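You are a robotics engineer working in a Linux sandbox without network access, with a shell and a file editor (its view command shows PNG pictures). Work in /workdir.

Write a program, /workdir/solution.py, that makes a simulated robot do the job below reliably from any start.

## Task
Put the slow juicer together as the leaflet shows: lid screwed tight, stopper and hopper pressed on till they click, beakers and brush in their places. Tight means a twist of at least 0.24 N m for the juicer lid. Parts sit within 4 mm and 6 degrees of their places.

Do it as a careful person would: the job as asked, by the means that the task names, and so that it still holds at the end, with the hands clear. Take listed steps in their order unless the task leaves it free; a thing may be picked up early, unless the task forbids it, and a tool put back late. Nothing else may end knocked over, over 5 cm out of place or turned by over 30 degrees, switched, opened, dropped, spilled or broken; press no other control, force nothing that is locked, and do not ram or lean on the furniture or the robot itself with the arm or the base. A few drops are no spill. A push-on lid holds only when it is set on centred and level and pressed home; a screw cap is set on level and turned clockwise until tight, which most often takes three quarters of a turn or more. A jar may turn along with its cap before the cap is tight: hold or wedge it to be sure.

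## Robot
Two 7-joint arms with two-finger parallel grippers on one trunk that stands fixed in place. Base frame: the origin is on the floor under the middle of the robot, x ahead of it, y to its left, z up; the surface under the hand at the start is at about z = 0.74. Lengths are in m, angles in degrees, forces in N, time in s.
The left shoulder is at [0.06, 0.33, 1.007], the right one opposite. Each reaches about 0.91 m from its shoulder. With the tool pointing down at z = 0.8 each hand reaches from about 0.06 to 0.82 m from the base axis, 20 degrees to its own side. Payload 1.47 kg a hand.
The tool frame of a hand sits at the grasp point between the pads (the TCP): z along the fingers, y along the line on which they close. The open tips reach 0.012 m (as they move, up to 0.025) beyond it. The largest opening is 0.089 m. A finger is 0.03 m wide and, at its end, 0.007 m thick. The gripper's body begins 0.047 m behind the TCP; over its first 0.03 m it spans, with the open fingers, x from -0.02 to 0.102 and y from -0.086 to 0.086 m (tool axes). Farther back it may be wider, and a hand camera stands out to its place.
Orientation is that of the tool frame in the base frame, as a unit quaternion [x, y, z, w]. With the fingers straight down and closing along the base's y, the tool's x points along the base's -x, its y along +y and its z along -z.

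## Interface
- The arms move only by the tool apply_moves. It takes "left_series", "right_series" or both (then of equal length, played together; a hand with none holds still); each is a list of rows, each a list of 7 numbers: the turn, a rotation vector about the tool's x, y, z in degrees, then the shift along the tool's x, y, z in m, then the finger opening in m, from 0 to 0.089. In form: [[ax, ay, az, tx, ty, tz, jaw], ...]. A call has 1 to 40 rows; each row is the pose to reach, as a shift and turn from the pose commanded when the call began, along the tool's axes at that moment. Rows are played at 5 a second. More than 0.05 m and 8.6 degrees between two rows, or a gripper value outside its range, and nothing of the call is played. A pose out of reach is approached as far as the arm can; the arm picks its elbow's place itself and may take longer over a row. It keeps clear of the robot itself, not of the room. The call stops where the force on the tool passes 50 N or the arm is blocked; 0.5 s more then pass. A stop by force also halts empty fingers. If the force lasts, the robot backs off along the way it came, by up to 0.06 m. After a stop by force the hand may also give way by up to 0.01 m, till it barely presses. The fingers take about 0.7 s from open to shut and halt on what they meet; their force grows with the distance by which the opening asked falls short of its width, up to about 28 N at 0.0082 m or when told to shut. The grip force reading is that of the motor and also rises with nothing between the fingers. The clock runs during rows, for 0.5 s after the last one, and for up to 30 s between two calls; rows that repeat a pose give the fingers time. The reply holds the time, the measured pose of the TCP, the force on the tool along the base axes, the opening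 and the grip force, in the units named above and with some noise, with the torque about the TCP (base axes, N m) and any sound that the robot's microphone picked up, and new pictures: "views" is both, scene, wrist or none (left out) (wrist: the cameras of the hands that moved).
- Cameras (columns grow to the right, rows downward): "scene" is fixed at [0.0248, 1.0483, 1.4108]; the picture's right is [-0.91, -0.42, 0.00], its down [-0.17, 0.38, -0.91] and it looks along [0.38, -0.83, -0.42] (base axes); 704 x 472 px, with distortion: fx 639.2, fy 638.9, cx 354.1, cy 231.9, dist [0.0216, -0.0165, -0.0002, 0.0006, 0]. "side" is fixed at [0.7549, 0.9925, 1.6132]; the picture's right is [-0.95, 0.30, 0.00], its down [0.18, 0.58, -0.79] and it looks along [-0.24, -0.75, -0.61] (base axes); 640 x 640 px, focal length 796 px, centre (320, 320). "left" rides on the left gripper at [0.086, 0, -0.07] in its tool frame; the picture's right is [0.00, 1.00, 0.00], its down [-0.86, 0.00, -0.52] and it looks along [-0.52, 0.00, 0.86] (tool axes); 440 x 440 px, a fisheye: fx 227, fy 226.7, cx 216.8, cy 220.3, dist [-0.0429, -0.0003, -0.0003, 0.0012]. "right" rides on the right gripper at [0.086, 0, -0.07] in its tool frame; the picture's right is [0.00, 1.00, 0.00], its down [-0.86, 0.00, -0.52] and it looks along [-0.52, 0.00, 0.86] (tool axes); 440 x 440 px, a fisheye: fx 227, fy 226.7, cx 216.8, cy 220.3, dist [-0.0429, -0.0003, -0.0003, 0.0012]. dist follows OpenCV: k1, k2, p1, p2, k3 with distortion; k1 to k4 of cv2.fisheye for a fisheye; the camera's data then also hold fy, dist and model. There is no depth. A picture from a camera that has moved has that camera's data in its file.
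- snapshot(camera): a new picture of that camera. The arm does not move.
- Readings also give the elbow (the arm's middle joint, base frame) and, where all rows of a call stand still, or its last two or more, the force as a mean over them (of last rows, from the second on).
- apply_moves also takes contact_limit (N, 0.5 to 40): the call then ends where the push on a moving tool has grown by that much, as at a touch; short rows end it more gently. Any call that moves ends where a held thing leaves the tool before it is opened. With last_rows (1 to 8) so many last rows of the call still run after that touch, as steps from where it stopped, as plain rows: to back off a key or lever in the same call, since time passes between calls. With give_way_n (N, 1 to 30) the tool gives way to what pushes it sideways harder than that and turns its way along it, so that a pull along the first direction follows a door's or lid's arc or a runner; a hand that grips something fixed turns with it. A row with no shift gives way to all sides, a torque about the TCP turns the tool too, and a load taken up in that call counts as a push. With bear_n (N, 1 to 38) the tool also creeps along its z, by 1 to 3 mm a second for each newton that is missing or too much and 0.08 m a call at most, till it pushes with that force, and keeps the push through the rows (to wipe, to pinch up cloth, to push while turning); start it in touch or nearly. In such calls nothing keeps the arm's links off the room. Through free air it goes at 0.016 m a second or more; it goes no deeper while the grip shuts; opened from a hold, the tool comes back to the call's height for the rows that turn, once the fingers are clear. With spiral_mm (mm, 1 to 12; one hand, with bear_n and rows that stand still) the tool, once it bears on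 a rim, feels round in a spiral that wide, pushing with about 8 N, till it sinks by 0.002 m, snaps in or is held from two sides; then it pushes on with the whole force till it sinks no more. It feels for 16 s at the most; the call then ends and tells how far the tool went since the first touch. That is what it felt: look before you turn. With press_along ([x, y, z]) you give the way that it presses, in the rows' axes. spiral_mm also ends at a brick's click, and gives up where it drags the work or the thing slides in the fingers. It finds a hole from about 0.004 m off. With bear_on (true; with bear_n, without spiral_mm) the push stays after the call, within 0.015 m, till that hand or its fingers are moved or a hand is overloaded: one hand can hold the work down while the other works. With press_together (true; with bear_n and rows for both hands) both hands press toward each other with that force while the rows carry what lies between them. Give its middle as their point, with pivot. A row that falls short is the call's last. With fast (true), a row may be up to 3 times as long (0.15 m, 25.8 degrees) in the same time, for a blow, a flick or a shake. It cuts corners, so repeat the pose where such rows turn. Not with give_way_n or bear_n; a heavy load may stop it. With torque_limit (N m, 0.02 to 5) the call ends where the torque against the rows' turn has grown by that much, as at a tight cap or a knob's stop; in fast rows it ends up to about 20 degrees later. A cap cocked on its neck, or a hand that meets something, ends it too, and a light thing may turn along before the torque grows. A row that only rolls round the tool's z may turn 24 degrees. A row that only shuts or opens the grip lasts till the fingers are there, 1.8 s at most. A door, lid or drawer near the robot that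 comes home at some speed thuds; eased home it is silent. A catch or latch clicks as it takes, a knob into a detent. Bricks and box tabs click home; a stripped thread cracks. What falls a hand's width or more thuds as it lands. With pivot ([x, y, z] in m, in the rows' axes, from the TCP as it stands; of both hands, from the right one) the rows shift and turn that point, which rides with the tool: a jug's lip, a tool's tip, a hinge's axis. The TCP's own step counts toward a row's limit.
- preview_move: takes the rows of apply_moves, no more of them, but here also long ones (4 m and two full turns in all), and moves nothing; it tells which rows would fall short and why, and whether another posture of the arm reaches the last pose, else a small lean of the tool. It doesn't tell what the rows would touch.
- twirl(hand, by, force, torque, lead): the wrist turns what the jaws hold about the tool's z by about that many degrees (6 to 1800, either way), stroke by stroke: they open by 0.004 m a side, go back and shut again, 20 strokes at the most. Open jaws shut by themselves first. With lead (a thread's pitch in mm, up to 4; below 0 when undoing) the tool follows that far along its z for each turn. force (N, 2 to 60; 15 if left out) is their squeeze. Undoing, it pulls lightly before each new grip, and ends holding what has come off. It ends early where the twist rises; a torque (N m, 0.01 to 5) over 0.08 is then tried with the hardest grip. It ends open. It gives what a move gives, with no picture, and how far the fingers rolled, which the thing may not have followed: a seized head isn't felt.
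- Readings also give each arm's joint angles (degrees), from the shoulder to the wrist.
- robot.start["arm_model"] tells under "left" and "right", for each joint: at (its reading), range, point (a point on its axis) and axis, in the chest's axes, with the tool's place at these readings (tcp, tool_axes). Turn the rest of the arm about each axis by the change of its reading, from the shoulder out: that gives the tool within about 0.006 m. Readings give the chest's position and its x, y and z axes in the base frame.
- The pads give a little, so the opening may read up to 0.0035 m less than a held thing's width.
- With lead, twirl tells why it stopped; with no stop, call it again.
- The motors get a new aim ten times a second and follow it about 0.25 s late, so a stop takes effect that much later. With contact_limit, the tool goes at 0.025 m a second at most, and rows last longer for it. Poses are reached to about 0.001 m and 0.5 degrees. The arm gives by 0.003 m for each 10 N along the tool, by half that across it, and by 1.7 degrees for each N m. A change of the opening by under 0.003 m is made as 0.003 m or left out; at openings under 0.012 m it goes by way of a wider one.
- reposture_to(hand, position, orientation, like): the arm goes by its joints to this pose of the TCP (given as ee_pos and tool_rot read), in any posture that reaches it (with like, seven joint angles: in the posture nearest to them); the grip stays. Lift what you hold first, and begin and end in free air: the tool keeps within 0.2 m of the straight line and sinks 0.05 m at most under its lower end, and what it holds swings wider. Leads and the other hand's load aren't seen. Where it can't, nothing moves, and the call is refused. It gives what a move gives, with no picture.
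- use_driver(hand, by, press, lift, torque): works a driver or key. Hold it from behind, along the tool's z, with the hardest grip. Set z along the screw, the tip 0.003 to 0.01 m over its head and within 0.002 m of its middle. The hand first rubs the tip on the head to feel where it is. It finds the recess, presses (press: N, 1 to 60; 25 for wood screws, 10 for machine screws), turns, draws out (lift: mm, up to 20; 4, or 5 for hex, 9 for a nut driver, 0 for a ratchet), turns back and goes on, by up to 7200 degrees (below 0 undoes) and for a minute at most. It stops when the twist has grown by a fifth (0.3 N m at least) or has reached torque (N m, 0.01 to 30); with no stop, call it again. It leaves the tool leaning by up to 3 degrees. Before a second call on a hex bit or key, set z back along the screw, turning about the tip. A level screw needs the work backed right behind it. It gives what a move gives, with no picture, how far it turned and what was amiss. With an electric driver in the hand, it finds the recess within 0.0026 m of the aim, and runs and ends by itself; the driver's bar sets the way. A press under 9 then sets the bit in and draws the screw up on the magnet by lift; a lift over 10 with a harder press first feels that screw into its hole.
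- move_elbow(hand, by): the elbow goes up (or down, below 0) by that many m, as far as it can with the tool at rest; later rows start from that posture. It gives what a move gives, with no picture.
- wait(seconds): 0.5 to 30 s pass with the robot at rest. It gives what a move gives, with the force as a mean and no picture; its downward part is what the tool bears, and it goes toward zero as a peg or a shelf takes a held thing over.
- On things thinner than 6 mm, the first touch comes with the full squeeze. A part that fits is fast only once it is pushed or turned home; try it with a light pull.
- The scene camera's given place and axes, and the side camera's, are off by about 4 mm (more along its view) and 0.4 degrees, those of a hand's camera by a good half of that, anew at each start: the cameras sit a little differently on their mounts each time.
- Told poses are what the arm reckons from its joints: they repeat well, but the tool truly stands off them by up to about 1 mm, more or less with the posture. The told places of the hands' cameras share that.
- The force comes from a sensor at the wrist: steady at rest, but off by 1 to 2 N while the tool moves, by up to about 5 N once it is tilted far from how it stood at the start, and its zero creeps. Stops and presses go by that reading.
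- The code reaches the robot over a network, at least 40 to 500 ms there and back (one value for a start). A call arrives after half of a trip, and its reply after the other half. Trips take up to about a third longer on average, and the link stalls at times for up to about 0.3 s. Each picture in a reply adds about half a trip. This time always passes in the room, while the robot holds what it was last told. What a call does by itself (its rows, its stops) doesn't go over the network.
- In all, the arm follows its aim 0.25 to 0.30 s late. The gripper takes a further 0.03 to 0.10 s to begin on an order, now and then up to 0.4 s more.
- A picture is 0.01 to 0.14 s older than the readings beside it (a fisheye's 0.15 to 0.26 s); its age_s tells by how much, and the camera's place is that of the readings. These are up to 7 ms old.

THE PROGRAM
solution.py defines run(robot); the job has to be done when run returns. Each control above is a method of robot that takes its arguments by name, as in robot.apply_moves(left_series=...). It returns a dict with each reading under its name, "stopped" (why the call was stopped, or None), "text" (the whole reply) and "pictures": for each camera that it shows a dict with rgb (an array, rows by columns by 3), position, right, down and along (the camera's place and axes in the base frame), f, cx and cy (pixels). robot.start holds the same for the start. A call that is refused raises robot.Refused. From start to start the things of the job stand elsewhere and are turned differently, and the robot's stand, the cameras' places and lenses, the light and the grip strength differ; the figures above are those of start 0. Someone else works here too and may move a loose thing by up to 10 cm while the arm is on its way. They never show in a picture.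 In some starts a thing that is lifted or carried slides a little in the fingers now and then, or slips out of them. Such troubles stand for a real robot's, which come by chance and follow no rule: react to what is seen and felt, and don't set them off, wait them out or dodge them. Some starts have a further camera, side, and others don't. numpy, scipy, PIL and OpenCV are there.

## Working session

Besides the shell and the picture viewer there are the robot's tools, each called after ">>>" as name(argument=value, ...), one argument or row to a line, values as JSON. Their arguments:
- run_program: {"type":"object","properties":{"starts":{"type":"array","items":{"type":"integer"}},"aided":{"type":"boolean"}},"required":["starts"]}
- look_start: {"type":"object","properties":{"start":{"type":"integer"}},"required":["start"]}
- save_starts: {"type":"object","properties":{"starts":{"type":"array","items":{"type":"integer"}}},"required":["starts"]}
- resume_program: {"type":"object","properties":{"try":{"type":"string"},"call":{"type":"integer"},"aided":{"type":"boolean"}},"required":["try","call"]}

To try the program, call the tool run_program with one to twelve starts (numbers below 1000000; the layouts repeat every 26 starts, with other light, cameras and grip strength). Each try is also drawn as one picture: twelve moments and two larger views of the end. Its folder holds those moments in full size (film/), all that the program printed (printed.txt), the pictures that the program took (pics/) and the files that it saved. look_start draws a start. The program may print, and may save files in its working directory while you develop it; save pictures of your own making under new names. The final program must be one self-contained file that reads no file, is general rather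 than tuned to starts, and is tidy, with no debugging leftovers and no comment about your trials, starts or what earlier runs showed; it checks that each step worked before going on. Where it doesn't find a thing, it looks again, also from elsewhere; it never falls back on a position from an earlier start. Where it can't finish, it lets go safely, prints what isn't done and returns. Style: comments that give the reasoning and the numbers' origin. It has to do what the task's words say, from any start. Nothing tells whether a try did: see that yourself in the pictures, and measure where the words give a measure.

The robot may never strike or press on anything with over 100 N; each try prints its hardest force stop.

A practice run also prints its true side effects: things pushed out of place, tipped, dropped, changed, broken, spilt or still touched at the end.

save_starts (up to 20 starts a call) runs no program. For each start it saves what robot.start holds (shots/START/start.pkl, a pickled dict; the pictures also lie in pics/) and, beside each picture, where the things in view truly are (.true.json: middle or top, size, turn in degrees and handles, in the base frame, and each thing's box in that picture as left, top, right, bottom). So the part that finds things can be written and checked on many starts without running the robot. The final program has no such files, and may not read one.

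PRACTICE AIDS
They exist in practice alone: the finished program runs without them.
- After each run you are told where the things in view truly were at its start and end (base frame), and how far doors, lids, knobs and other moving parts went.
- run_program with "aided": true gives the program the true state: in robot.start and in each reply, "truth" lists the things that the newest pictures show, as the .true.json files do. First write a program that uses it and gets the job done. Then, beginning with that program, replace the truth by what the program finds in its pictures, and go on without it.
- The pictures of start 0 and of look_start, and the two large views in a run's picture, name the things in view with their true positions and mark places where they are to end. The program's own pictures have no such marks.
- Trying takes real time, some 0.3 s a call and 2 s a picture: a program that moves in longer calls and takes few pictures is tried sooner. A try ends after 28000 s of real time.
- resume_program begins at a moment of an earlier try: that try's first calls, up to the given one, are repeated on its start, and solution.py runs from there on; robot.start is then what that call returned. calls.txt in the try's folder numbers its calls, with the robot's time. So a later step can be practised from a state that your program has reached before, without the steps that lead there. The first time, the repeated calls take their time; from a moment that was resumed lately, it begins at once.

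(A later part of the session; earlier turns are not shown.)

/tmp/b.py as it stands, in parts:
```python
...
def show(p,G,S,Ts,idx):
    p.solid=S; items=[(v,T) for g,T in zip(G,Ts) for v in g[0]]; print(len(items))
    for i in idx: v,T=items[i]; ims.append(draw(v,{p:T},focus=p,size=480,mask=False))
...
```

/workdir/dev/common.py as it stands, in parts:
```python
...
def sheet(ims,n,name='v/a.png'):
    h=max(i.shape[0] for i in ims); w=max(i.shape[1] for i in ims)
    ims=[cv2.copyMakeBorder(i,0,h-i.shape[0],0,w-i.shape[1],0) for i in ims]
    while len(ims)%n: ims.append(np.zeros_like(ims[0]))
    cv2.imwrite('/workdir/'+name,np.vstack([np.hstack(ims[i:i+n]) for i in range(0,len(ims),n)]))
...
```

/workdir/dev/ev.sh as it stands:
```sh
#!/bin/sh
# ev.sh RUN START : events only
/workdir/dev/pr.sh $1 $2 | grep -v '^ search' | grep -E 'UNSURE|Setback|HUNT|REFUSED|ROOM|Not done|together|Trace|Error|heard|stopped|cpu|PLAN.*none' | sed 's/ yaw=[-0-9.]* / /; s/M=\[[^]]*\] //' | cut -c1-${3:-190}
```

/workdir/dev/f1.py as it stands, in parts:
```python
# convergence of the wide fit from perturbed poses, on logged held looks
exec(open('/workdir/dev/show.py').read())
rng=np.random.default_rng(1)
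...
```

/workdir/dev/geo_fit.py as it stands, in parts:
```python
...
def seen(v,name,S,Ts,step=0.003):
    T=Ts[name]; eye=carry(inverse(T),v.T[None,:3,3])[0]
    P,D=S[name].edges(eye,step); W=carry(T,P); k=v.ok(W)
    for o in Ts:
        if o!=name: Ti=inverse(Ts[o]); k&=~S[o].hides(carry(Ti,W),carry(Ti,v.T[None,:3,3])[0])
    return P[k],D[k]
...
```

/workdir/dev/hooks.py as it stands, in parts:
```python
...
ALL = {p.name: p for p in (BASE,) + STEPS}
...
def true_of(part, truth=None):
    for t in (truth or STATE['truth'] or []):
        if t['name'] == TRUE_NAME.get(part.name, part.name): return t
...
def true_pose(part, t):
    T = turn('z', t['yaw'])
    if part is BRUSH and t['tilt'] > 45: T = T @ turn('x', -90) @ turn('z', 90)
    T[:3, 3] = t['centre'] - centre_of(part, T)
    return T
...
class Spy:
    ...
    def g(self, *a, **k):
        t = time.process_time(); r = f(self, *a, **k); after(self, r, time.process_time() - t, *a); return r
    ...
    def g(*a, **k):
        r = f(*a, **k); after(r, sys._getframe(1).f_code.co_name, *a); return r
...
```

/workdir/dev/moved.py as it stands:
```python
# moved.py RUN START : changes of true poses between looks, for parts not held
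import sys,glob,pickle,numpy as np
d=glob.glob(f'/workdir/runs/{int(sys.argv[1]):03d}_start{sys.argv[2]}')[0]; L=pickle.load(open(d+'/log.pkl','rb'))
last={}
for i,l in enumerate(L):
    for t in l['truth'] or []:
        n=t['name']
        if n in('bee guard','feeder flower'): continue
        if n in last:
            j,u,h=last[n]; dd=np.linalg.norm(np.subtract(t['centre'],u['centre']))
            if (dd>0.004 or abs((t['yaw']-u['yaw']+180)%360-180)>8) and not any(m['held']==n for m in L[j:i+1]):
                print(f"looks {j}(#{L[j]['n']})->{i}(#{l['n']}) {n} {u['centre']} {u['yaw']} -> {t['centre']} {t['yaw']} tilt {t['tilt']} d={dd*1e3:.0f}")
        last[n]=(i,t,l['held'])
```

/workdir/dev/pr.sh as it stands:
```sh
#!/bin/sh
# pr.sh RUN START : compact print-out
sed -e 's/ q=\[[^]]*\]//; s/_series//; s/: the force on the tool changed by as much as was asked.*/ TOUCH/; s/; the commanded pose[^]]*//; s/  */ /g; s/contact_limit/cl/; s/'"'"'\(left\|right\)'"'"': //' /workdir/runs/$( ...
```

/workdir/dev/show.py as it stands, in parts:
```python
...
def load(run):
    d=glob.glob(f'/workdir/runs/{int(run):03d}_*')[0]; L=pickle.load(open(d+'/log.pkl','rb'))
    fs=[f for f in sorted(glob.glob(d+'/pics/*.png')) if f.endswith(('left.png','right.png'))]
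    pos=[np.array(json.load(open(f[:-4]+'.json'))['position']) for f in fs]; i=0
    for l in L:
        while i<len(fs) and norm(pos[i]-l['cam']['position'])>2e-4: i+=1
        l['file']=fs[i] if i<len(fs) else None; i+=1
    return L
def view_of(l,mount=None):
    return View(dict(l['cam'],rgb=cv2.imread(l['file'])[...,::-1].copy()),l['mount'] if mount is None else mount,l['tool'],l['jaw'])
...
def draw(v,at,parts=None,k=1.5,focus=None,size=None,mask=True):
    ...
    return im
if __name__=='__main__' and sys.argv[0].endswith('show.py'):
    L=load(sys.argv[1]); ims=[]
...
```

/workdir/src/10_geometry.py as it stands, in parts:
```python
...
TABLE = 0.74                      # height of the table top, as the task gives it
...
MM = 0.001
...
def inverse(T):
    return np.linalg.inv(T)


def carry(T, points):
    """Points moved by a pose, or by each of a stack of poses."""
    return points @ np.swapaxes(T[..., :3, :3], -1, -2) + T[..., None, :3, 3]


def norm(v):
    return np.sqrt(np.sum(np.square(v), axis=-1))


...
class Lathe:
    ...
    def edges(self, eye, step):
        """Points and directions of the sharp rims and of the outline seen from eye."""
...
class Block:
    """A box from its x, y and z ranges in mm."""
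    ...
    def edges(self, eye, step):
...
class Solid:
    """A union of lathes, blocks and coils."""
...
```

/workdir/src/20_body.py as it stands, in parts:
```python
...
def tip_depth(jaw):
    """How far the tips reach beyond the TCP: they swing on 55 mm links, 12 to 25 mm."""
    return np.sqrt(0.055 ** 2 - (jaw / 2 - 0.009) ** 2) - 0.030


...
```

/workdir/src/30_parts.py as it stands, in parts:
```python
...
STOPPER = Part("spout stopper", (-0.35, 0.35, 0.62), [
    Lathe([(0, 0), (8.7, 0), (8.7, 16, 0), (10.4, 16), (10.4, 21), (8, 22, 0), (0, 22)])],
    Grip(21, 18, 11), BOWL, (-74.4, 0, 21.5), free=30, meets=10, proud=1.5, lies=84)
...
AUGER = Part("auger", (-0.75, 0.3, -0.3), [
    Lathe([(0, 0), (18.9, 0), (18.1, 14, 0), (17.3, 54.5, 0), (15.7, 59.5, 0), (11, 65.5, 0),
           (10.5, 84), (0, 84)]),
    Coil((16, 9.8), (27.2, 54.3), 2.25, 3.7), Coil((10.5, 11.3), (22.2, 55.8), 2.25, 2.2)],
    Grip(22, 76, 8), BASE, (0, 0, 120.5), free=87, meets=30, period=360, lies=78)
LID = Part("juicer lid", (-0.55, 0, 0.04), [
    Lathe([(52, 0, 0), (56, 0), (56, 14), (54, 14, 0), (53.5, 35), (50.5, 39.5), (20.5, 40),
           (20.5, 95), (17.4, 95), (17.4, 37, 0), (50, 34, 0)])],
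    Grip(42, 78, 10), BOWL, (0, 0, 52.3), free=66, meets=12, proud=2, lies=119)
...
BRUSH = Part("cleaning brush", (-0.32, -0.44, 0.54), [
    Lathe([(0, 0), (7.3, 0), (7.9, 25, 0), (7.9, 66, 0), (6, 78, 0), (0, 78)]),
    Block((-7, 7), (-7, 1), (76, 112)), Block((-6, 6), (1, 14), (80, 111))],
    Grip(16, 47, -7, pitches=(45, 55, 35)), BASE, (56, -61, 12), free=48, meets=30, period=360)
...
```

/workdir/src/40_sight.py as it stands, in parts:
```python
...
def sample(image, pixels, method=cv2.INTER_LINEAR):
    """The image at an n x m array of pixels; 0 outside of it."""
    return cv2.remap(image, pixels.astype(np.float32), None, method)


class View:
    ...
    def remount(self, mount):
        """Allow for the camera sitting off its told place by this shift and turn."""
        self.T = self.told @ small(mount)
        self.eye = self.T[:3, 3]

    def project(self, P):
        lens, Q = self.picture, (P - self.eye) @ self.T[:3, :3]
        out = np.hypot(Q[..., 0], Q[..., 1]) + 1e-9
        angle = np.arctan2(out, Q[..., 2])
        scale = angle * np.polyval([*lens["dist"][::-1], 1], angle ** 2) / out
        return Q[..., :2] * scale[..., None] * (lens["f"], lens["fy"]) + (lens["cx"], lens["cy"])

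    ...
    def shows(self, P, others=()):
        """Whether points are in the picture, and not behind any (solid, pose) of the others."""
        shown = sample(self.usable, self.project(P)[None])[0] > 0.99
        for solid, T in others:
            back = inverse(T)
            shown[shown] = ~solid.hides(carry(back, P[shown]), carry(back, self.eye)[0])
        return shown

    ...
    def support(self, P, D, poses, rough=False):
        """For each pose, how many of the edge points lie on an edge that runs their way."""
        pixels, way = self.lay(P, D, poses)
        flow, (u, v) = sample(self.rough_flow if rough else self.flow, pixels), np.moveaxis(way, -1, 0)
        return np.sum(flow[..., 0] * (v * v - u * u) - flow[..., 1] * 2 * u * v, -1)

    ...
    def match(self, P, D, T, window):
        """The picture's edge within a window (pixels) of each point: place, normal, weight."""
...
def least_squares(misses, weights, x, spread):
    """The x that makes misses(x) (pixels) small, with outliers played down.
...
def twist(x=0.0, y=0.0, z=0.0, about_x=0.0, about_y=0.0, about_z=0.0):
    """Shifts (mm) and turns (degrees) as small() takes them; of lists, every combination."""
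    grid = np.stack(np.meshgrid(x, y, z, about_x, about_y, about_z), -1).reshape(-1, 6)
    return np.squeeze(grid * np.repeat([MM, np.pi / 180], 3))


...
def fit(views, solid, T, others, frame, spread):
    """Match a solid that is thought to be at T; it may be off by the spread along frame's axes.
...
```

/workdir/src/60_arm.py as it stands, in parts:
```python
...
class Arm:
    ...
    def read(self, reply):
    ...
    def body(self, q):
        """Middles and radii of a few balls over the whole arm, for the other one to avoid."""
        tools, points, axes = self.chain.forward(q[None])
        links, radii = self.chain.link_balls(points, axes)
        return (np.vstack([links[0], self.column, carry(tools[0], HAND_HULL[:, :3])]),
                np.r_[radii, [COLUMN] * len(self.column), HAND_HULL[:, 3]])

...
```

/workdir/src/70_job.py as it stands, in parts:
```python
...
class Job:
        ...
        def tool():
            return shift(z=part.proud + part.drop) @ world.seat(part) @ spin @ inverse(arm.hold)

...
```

View /workdir/runs/018_start3/film.png

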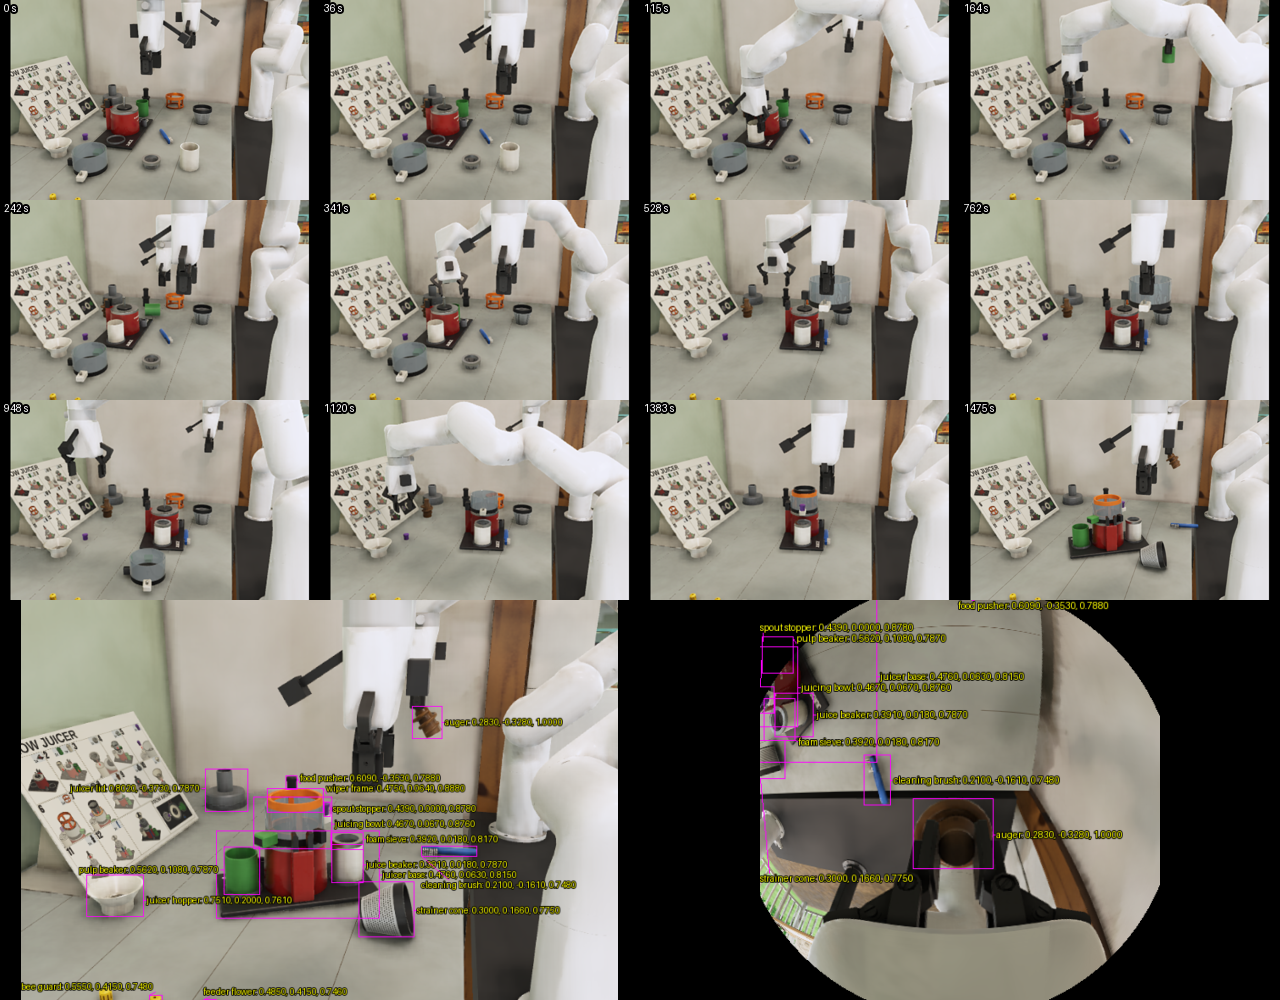

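```bash
cd /workdir
python - <<'EOF'
s=open('/workdir/dev/show.py').read()
s=s.replace("""    d=glob.glob(f'/workdir/runs/{int(run):03d}_*')[0]; L""","""    run,_,st=str(run).partition('.')
    d=glob.glob(f'/workdir/runs/{int(run):03d}_start{st or "*"}')[0]; L""")
open('/workdir/dev/show.py','w').write(s)
EOF
cat > dev/c2.py <<'EOF'
exec(open('/workdir/dev/show.py').read())
np.set_printoptions(precision=2)
from collections import defaultdict
R=defaultdict(lambda:defaultdict(list))
for run in sys.argv[1:]:
    L=load(run)
    for l in L[:8]:
        v=view_of(l); at={p:true_pose(p,t) for p in ALL.values() if (t:=true_of(p,l['truth']))}
        for p,T in at.items():
            P=carry(T,p.body.points); P=P[v.shows(P,[(o.solid,U) for o,U in at.items()])]
            if len(P)>8: R[p.name][run+l['side'][0]].append(sample(v.tint,v.project(P)[None])[0])
for n,r in R.items():
    print(n); 
    print('   ',' '.join(f"{np.median(np.vstack(x),0)}" for k,x in r.items()).replace('0.','.').replace('  ',' '))
    a=np.vstack([np.vstack(x) for x in r.values()]); print('    pct',np.percentile(a,10,0),np.percentile(a,50,0),np.percentile(a,90,0))
EOF
python dev/c2.py 14 18.1 18.2 18.3 18.4
cat > dev/raw.py <<'EOF'
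exec(open('/workdir/dev/show.py').read())
ims=[]
for a in sys.argv[1:]:
    run,i=a.split(':'); l=load(run)[int(i)]; im=cv2.imread(l['file'])[::-1,::-1].copy(); cv2.putText(im,a,(4,16),0,0.6,(0,255,0)); ims.append(im)
sheet(ims,4)
EOF
python dev/raw.py 18.1:2 18.2:2 18.3:2 18.4:2 18.1:6 18.2:6 18.3:6 18.4:6
```

```text
base
    [-1.03 .33 .01] [-.81 .06 .02] [-.95 .15 -.01] [-.75 .05 .02] [-.99 .13 . ] [-.84 .05 . ] [-.96 .09 -. ] [-.77 .05 .01] [-.97 .04 -.01] [-1.  .24 .01]
    pct [-1.56 -0.03 -0.05] [-0.91  0.09  0.  ] [0.03 1.29 0.06]
juice beaker
    [ .02 .  -.03] [-.05 .01 -.04] [ .11 -.01 -.02] [ .  .01 -.03] [-.13 .02 -.05] [-.07 .01 -.05] [-.03 .01 -.04] [-.02 .02 -.05] [ .02 .01 -.02] [-.19 .  -.04]
    pct [-0.51 -0.02 -0.1 ] [-0.04  0.01 -0.03] [0.28 0.04 0.02]
pulp beaker
    [-.5 -.25 -.28] [-.68 -.29 -.31] [-.19 -.2 -.2 ] [-.76 -.47 -.46] [-.64 -.5 -.52] [-.62 -.39 -.42] [-.71 -.53 -.53] [-.47 -.34 -.35] [-.79 -.37 -.41] [-.77 -.34 -.33]
    pct [-1.44 -0.72 -0.69] [-0.64 -0.37 -0.38] [-0.08 -0.07 -0.08]
foam sieve
    [.  .01 .03] [-.13 -.02 .03] [.05 .01 .03] [-.08 -.01 .04] [-.06 .01 .02] [-.12 -.01 .04] [-.06 .01 .02] [ .06 -.01 .05] [-.02 .01 .02] [ .04 -.02 .06]
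    pct [-0.87 -0.03 -0.02] [-0.03  0.    0.03] [0.42 0.04 0.09]
juicing bowl
    [-.48 -.04 .04] [-.3 -.08 .07] [-.43 -.03 .04] [-.05 -.06 .07] [-.5 -.03 .03] [-.15 -.07 .07] [-.4 -.03 .03] [-.09 -.06 .07] [-.41 -.03 .04] [-.06 -.05 .06]
    pct [-1.19 -0.09 -0.01] [-0.37 -0.03  0.04] [-0.04  0.01  0.09]
spout stopper
    [-.42 .16 .36] [.04 .07 .07] [-.3  .18 .33] [-.28 .19 .35] [-.36 .09 .21] [-.14 .11 .2 ] [-.37 .15 .28] [-.19 .13 .28] [-.41 .15 .29] [-.19 .07 .18]
    pct [-0.9   0.01  0.04] [-0.34  0.14  0.27] [-0.03  0.33  0.61]
auger
    [-.85 .32 -.32] [-.97 .32 -.31] [-.72 .29 -.29] [-.87 .33 -.33] [-.76 .34 -.37] [-.94 .3 -.31] [-.85 .27 -.28] [-.84 .33 -.36] [-.76 .3 -.29] [-.87 .3 -.26]
    pct [-1.23  0.06 -0.48] [-0.84  0.31 -0.31] [-0.35  0.41 -0.06]
juicer hopper
    [ .05 .02 -.03] [-.24 .02 -.04] [-.01 .01 -.03] [ .02 .01 -.02] [ .01 .01 -.03] [-.09 .  -.03] [ .03 .02 -.03] [ .06 .02 -.03] [ .04 .03 -.04] [-.17 .01 -.02]
    pct [-0.65 -0.01 -0.09] [-0.01  0.02 -0.03] [0.33 0.05 0.01]
cleaning brush
    [-.3 -.31 .45] [-.28 -.27 .41] [-.37 -.23 .35] [-.28 -.27 .4 ] [-.3 -.19 .3 ] [-.23 -.28 .41] [-.31 -.16 .27] [-.32 -.3  .42] [-.42 -.35 .47] [-.31 -.19 .36]
    pct [-0.68 -0.53  0.04] [-0.32 -0.27  0.4 ] [-0.08 -0.01  0.58]
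wiper frame
    [-.29 .44 -.34] [-.37 .48 -.37] [-.34 .46 -.41] [-.26 .43 -.35] [-.38 .43 -.26] [-.39 .48 -.48] [-.32 .4 -.31] [-.37 .52 -.47] [-.48 .52 -.4 ] [-.4  .56 -.4 ]
    pct [-0.74  0.15 -0.76] [-0.37  0.48 -0.39] [-0.08  0.68 -0.08]
strainer cone
    [-.58 -.02 .02] [-.94 -.  .01] [-.58 -.01 . ] [-.92 -.  .01] [-.48 -.  .01] [-.89 -.01 . ] [-.52 -.  .01] [-.77 -.01 .01] [-.63 -.  . ] [-.95 .01 .02]
    pct [-1.58 -0.04 -0.02] [-0.81 -0.    0.01] [-0.23  0.03  0.05]
juicer lid
    [-.45 -.  .04] [-.53 -.01 .04] [-.4 -.02 .05] [-.53 -.01 .05] [-.47 .  .02] [-.55 -.02 .04] [-.44 -.02 .05] [-.54 -.02 .04] [-.5 -.01 .05] [-.53 -.01 .06]
    pct [-0.87 -0.04 -0.01] [-0.52 -0.01  0.04] [-0.27  0.01  0.08]
food pusher
    [-1.08 .03 . ] [-1.17 .  -. ] [-1.13 -.01 -.01] [-1.06 -.  -. ] [-1.08 .  .01] [-1.07 -.01 -. ] [-.6 -.  .01] [-1.05 .  -.01] [-1.05 -.  . ] [-.94 -.01 .02]
    pct [-1.59 -0.03 -0.03] [-1.07 -0.    0.  ] [-0.32  0.03  0.05]
```

View /workdir/v/a.png

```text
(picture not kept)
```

```bash
cd /workdir && for s in 1 2 3 4; do dev/pr.sh 18 $s; done | grep -E '^ (confirm|lift|see_held|sight_seated|survey) ' > /tmp/fits.txt; cat > dev/stat.py <<'EOF'
# stat.py RUN... : score and error statistics of the fits in the print-outs
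import sys,re,glob,numpy as np
from collections import defaultdict
R=defaultdict(list)
for run in sys.argv[1:]:
  for f in glob.glob(f'/workdir/runs/{int(run):03d}_start*/printed.txt'):
    for line in open(f):
        m=re.match(r'  (\w+) ([a-z ]+) s=([-\d.]+) h=([-\d.]+) n=(\d+).* tilt=([\d.]+) \| err=\[([^]]*)\] tyaw=\S+ ttilt=(\d+)',line)
        if m and m[1]!='search': R[m[2],m[1]].append((float(m[3]),float(m[4]),int(m[5]),np.linalg.norm(np.array(m[7].split(),float)),abs(float(m[6])-float(m[8]))))
for part in sorted({k[0] for k in R}):
    out=[]
    for k in sorted(R):
        if k[0]==part:
            a=np.array(R[k]); g=a[a[:,3]<6]; b=a[a[:,3]>=6]
            out.append(f"{k[1][:8]} {len(g)}:"+(f" s {g[:,0].min():.2f}-{np.median(g[:,0]):.2f} e {np.median(g[:,3]):.1f}-{g[:,3].max():.1f}" if len(g) else '')+(f" BAD {len(b)}: s<={b[:,0].max():.2f}" if len(b) else ''))
    print(part,'|',' | '.join(out).replace('0.','.'))
EOF
python dev/stat.py 18; dev/pr.sh 18 2 | grep '^ survey' | cut -c1-150 | awk 'NR%2==0'
```

```text
auger | confirm 7: s .54-.57 e 1.1-5.2 | lift 1: s .64-.64 e 1.2-1.2 | see_held 1: s .73-.73 e .5-.5 | sight_se 0: BAD 3: s<=.31 | survey 4: s .49-.53 e .9-1.1
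base | confirm 26: s .57-.71 e 1.5-5.1 | survey 8: s .72-.76 e .8-1.3
cleaning brush | confirm 11: s .59-.67 e 1.6-4.5 BAD 1: s<=.69 | survey 8: s .67-.72 e 1.4-4.5
foam sieve | confirm 13: s .69-.75 e 1.3-3.9 BAD 1: s<=.19 | lift 4: s .71-.74 e 1.0-1.2 | see_held 2: s .78-.80 e 1.1-1.3 | sight_se 3: s .85-.88 e .9-1.5 | survey 8: s .67-.81 e 1.7-2.4
food pusher | confirm 4: s .68-.71 e .6-1.2 | survey 8: s .63-.68 e .4-.9
juice beaker | confirm 13: s .81-.91 e 1.3-5.5 BAD 2: s<=.58 | lift 9: s .67-.73 e 1.8-3.2 BAD 1: s<=.54 | see_held 17: s .70-.81 e 1.4-5.7 | sight_se 9: s .63-.89 e 1.7-5.5 BAD 3: s<=.59 | survey 8: s .59-.67 e 1.3-3.1
juicer hopper | confirm 6: s .79-.79 e 1.1-5.9 | survey 6: s .69-.70 e 1.4-2.4 BAD 2: s<=.56
juicer lid | confirm 1: s .55-.55 e 1.0-1.0 | survey 8: s .49-.54 e .8-4.2
juicing bowl | confirm 12: s .62-.71 e 1.0-3.2 | lift 3: s .63-.70 e 1.3-1.4 | see_held 4: s .63-.69 e 1.5-2.0 | sight_se 2: s .65-.69 e 1.2-1.9 | survey 8: s .57-.67 e 1.5-2.5
pulp beaker | confirm 14: s .79-.85 e 1.3-2.5 | lift 8: s .69-.77 e 1.4-1.8 | see_held 11: s .73-.84 e 1.2-2.4 | sight_se 4: s .79-.84 e 1.4-1.9 | survey 8: s .74-.78 e 1.0-2.1
spout stopper | confirm 34: s .27-.70 e 1.4-5.4 | lift 15: s .34-.45 e 1.2-1.8 | see_held 4: s .60-.64 e 5.0-5.3 BAD 2: s<=.68 | sight_se 3: s .71-.73 e 1.4-1.7 BAD 1: s<=.78 | survey 6: s .61-.67 e 1.0-2.3
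strainer cone | confirm 4: s .69-.71 e 1.4-2.2 | lift 1: s .69-.69 e .7-.7 | see_held 1: s .80-.80 e .7-.7 | sight_se 1: s .79-.79 e 1.4-1.4 | survey 8: s .68-.72 e .8-1.1
wiper frame | confirm 4: s .75-.78 e 1.1-2.2 | lift 1: s .76-.76 e .8-.8 | see_held 1: s .75-.75 e 1.0-1.0 | sight_se 1: s .83-.83 e 1.1-1.1 | survey 8: s .67-.74 e .8-1.8
 survey base s=0.73 h=0.16 n=4588 c=[589.9 -30. 814.5] yaw=-89.9 tilt=0.0 | err=[-0.1 0. -0.5] tyaw=-90.0 ttilt=0
 survey juicing bowl s=0.57 h=0.50 n=1551 c=[637.3 245.6 771. ] yaw=-88.6 tilt=0.0 | err=[-0.7 -2.4 0. ] tyaw=-88.0 ttilt=0
 survey juicer lid s=0.56 h=0.69 n=1149 c=[ 725.2 -391.3 787.5] yaw=6.0 tilt=0.0 | err=[ 1.2 -0.3 0.5] tyaw=82.0 ttilt=0
 survey wiper frame s=0.75 h=0.51 n=1978 c=[ 369.1 -385.6 770.5] yaw=26.3 tilt=0.0 | err=[ 0.1 -0.6 0.5] tyaw=26.0 ttilt=0
 survey pulp beaker s=0.85 h=0.36 n=623 c=[ 367.9 -168.9 775. ] yaw=-3.0 tilt=0.0 | err=[ 0.9 -1.9 0. ] tyaw=-138.0 ttilt=0
 survey strainer cone s=0.77 h=0.46 n=963 c=[ 565.8 -268.6 775.5] yaw=-3.0 tilt=0.0 | err=[-0.2 -0.6 0.5] tyaw=-98.0 ttilt=0
 survey juicer hopper s=0.69 h=0.58 n=750 c=[758.5 183.7 761. ] yaw=12.0 tilt=0.0 | err=[-1.5 -1.3 0. ] tyaw=90.0 ttilt=0
 survey juice beaker s=0.59 h=0.55 n=705 c=[422.3 241.4 775. ] yaw=3.0 tilt=0.0 | err=[-1.7 -2.6 0. ] tyaw=60.0 ttilt=0
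 survey food pusher s=0.69 h=0.52 n=389 c=[ 723.9 -253.3 788. ] yaw=6.0 tilt=0.0 | err=[ 0.9 -0.3 0. ] tyaw=131.0 ttilt=0
 survey foam sieve s=0.68 h=0.38 n=581 c=[365.7 58. 753.5] yaw=-6.0 tilt=0.0 | err=[-0.3 -2. 0.5] tyaw=1.0 ttilt=0
 survey cleaning brush s=0.68 h=0.57 n=709 c=[460. 48.6 751.3] yaw=-172.7 tilt=90.0 | err=[ 3. -0.4 3.3] tyaw=24.0 ttilt=90
```

```bash
cd /workdir && cat > dev/m1.py <<'EOF'
# true mount (and lens) from true poses, against the program's estimate
exec(open('/workdir/dev/show.py').read())
np.set_printoptions(precision=2)
def true_scene(l):
    return {p:true_pose(p,t) for p in ALL.values() if (t:=true_of(p,l['truth'])) and t['tilt']<2 and p is not BRUSH}
def true_mount(L,side,lens=False,nmax=14):
    ls=[l for l in L if l['side']==side and not l['held'] and l['jaw']>0.07 and l['file']]; ls=ls[:4]+ls[4::max(1,len(ls)//10)][:nmax-4]
    vs=[view_of(l,ls[-1]['mount']) for l in ls]; seen=[]
    for v,l in zip(vs,ls):
        at=true_scene(l); v.lens0=dict(v.picture)
        for p,T in at.items():
            if p in (AUGER,STOPPER,LID): continue
            if abs(T[2,3]-TABLE)<2e-3: T[2,3]=TABLE
            P,D=v.edges(p.solid,T,[(o.solid,U) for o,U in at.items() if o is not p])
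            if len(P)>10: seen.append((v,P,D,T))
    x=np.r_[ls[-1]['mount'],0,0,0]; sp=np.r_[twist(6,6,6,1,1,1),np.array([0.03,0.03,0.03])*lens]
    def arr(x):
        for v in vs:
            v.remount(x[:6]); c=v.lens0; v.picture.update(f=c['f']*(1+x[6]),fy=c['fy']*(1+x[6]),cx=c['cx']+100*x[7],cy=c['cy']+100*x[8])
    for w in (4,3,2,1.5,1.5,1.5):
        arr(x); F=[v.match(P,D,T,w) for v,P,D,T in seen]
        def mis(x):
            arr(x); return np.concatenate([np.sum((v.project(carry(T,P))-f[0])*f[1],1) for (v,P,D,T),f in zip(seen,F)])
        x=least_squares(mis,np.concatenate([f[2] for f in F]),x,sp)
    arr(x)
    return x,sum(v.support(P,D,T[None])[0] for v,P,D,T in seen)/sum(len(s[1]) for s in seen),np.median(np.abs(mis(x)))
U=np.repeat([1e3,57.3],3)
if __name__=='__main__' and sys.argv[0].endswith('m1.py'):
  for run in sys.argv[1:]:
    L=load(run)
    for side in ('left','right'):
        a,s,m=true_mount(L,side); b,s2,m2=true_mount(L,side,True)
        print(run,side,'est',L[-1]['mounts'][side]*U,'true',a[:6]*U,f'{s:.2f} {m:.2f}','| lens',b[:6]*U,b[6:]*100,f'{s2:.2f} {m2:.2f}',flush=True)
EOF
python dev/m1.py 18.1 18.2 18.3 18.4 | sed 's/  */ /g'
```

```text
18.1 left est [-0.6 1.13 -3.09 -0.15 -0.07 0.13] true [-1.21 0.27 -3.11 -0.26 0.05 0.1 ] 0.74 0.43 | lens [-1.2 0.09 -2.59 -0.05 0.09 0.11] [-0.14 0.13 -0.84] 0.74 0.42
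18.1 right est [ 1.52 0.01 -6.7 -0.13 -0.03 -0.13] true [ 0.89 -0.05 -5.98 -0.1 0.02 0.01] 0.72 0.43 | lens [ 0.85 -0.09 -5.63 -0.12 -0.18 -0.01] [-0.1 -0.76 0.06] 0.72 0.43
18.2 left est [-1.35 -1.52 5.29 -0.11 0.09 0.03] true [-1.17 2.18 8.67 -0.01 -0.09 0.08] 0.73 0.55 | lens [-1.05 1.69 8.39 0.15 -0.03 0.08] [ 0.04 0.24 -0.77] 0.72 0.55
18.2 right est [-1.45 -0.26 0.65 -0.34 -0.32 0.21] true [-2.52 -1.12 1.08 -0.42 -0.31 0.33] 0.75 0.44 | lens [-2.53 -1.26 1.22 -0.16 -0.45 0.32] [-0.04 -0.55 -0.99] 0.75 0.43
18.3 left est [ 3.32 -1.23 -4.33 -0.17 0.17 -0.11] true [ 2.75 -2.13 -3.83 -0.27 0.29 -0.17] 0.73 0.47 | lens [ 2.77 -2.14 -3.99 -0.2 0.37 -0.16] [ 0.04 0.29 -0.25] 0.73 0.47
18.3 right est [ 0.75 0.66 -3.04 -0.19 0.07 -0.09] true [ 0.63 -0.2 -2.97 -0.31 0.1 -0.08] 0.72 0.50 | lens [ 0.67 -0.29 -2.7 -0.15 0.45 -0.04] [-0.07 1.34 -0.62] 0.72 0.50
18.4 left est [-0.96 -0.71 4.14 0.14 0.06 0.08] true [-0.7 0.16 5.22 0.24 -0.16 0.11] 0.69 0.63 | lens [-0.85 0.24 4.31 0.22 0.12 0.13] [0.32 0.86 0.11] 0.69 0.63
18.4 right est [ 0.94 -0.34 4.65 -0.1 0.11 0.08] true [ 0.84 -1.14 5.08 -0.26 0.14 -0.03] 0.68 0.62 | lens [ 0.79 -1.26 5. -0.11 0.06 -0.03] [ 0.02 -0.32 -0.61] 0.68 0.62
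```

```bash
cd /workdir && cat > dev/mounts.py <<'EOF'
U=np.repeat([1e3,57.3],3)
TM={('18.1','left'):[-1.21,0.27,-3.11,-0.26,0.05,0.1],('18.1','right'):[0.89,-0.05,-5.98,-0.1,0.02,0.01],('18.2','left'):[-1.17,2.18,8.67,-0.01,-0.09,0.08],('18.2','right'):[-2.52,-1.12,1.08,-0.42,-0.31,0.33],
('18.3','left'):[2.75,-2.13,-3.83,-0.27,0.29,-0.17],('18.3','right'):[0.63,-0.2,-2.97,-0.31,0.1,-0.08],('18.4','left'):[-0.7,0.16,5.22,0.24,-0.16,0.11],('18.4','right'):[0.84,-1.14,5.08,-0.26,0.14,-0.03]}
TM={k:np.array(v)/U for k,v in TM.items()}
EOF
cat > dev/m2.py <<'EOF'
exec(open('/workdir/dev/show.py').read()); exec(open('/workdir/dev/mounts.py').read())
class F: pass
ims=[]
for run,side,i in (('18.2','left',2),('18.1','left',2),('18.3','left',1)):
    l=load(run)[i]; v=view_of(l,TM[run,side]); v.usable[:]=1
    y,z=l['jaw']/2/MM,tip_depth(l['jaw'])/MM
    f=F(); f.solid=Solid(Block((-16,16),(y,y+7),(z-39,z)),Block((-16,16),(y,y+7),(z-39,z),180))
    im=draw(v,{f:l['tool']},focus=f,size=1500,mask=False); ims.append(im[450:1050])
sheet(ims,1)
EOF
python dev/m2.py
```

```text
(no output)
```

View /workdir/v/a.png

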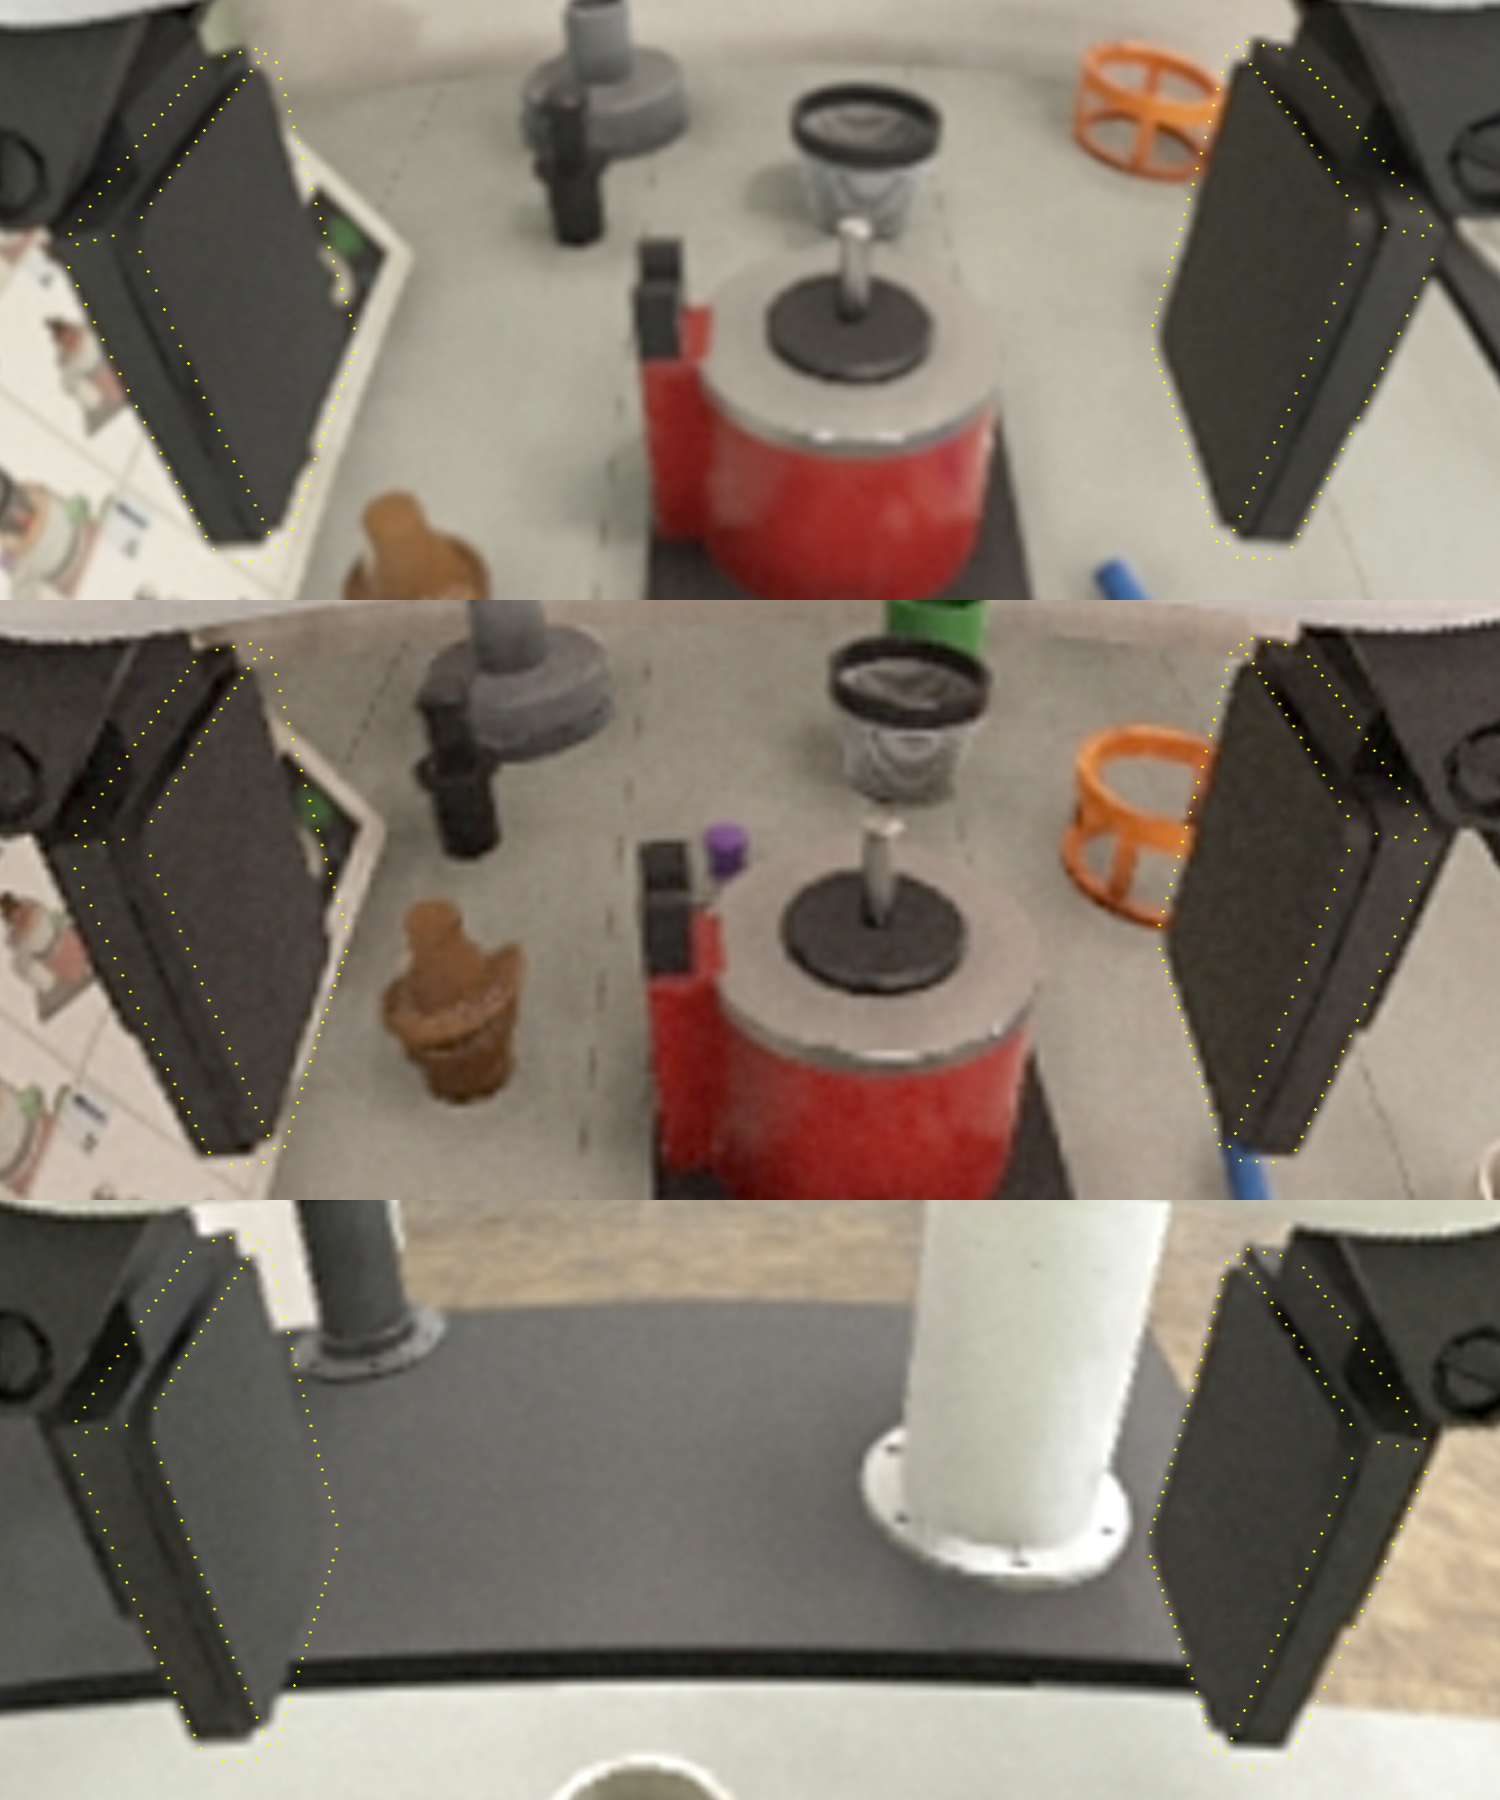

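```bash
cd /workdir && cat > dev/m3.py <<'EOF'
exec(open('/workdir/dev/show.py').read()); exec(open('/workdir/dev/mounts.py').read())
from scipy.optimize import minimize
np.set_printoptions(precision=2)
V={}
for (run,side),m in TM.items():
    V[run,side]=[view_of(l,m) for l in load(run)[:8] if l['side']==side]
    for v in V[run,side]:
        gx, gy = (cv2.Scharr(v.image, -1, k, 1 - k) / 32 for k in (1, 0))
        xx, yy, xy = (np.mean(product, 2) for product in (gx * gx, gy * gy, gx * gy))
        v.usable[:]=1; v.flow = np.dstack([xx - yy, 2 * xy]) / (xx + yy + 40)[..., None]; v.rough_flow = cv2.GaussianBlur(v.flow, (0, 0), 2.0)
def pads(a): return Solid(*[Block((-a[0],a[0]),(a[1],a[2]),(a[3],a[4]),yaw) for yaw in (0,180)])
def score(a):
    s=pads(a); tot=n=0
    for vs in V.values():
        P,D=vs[0].edges(s,vs[0].tool)
        for v in vs: tot+=v.support(P,D,v.tool[None])[0]; n+=len(P)
    return -tot/n
r=minimize(score,[15,44.5,51.5,-26,11],method='Powell',options=dict(xtol=1e-2,ftol=1e-3)); print(r.x,r.fun)
for a in (r.x,[15,44.5,51.5,-27,11]):
  s=pads(a); E=[]
  for k,vs in V.items():
    out=[]
    for v in vs:
        v.told=inverse(v.tool)@v.told; v.tool=np.eye(4); v.remount(np.zeros(6))
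    T,sc,n=fit(vs,s,np.eye(4),[],vs[0].T,twist(2.5,2.5,6))
    m=-vs[0].T[:3,:3].T@T[:3,3]; E.append((m-TM[k][:3])*1e3); print(k,m*1e3,E[-1],round(sc,2),n)
  print(np.mean(E,0),np.std(E,0))
EOF
python dev/m3.py
```

```text
[ 14.3   44.59  53.26 -28.19  10.71] -0.36953835157699394
('18.1', 'left') [-1.28 -0.1  -3.05] [-0.07 -0.37  0.06] 0.35 888
('18.1', 'right') [ 1.26 -0.3  -5.44] [ 0.37 -0.25  0.54] 0.4 888
('18.2', 'left') [-2.74  1.18  7.96] [-1.57 -1.   -0.71] 0.35 888
('18.2', 'right') [-3.73  0.22  0.86] [-1.21  1.34 -0.22] 0.46 888
('18.3', 'left') [ 3.33 -0.46 -4.11] [ 0.58  1.67 -0.28] 0.45 888
('18.3', 'right') [ 0.5   0.87 -2.43] [-0.13  1.07  0.54] 0.45 888
('18.4', 'left') [-1.02 -0.43  5.21] [-0.32 -0.59 -0.01] 0.32 888
('18.4', 'right') [ 1.34 -1.34  5.44] [ 0.5  -0.2   0.36] 0.39 888
[-0.23  0.21  0.04] [0.74 0.93 0.41]
('18.1', 'left') [-1.25 -0.13 -1.81] [-0.04 -0.4   1.3 ] 0.31 888
('18.1', 'right') [ 1.46 -0.24 -3.74] [ 0.57 -0.19  2.24] 0.34 888
('18.2', 'left') [-2.28  1.78  9.61] [-1.11 -0.4   0.94] 0.34 888
('18.2', 'right') [-3.83  0.82  1.6 ] [-1.31  1.94  0.52] 0.41 888
('18.3', 'left') [ 3.24 -1.2  -2.09] [0.49 0.93 1.74] 0.42 888
('18.3', 'right') [ 0.48  0.94 -0.61] [-0.15  1.14  2.36] 0.41 888
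('18.4', 'left') [-1.05 -0.49  5.96] [-0.35 -0.65  0.74] 0.33 888
('18.4', 'right') [ 1.29 -1.    7.07] [0.45 0.14 1.99] 0.36 888
[-0.18  0.31  1.48] [0.67 0.86 0.66]
```

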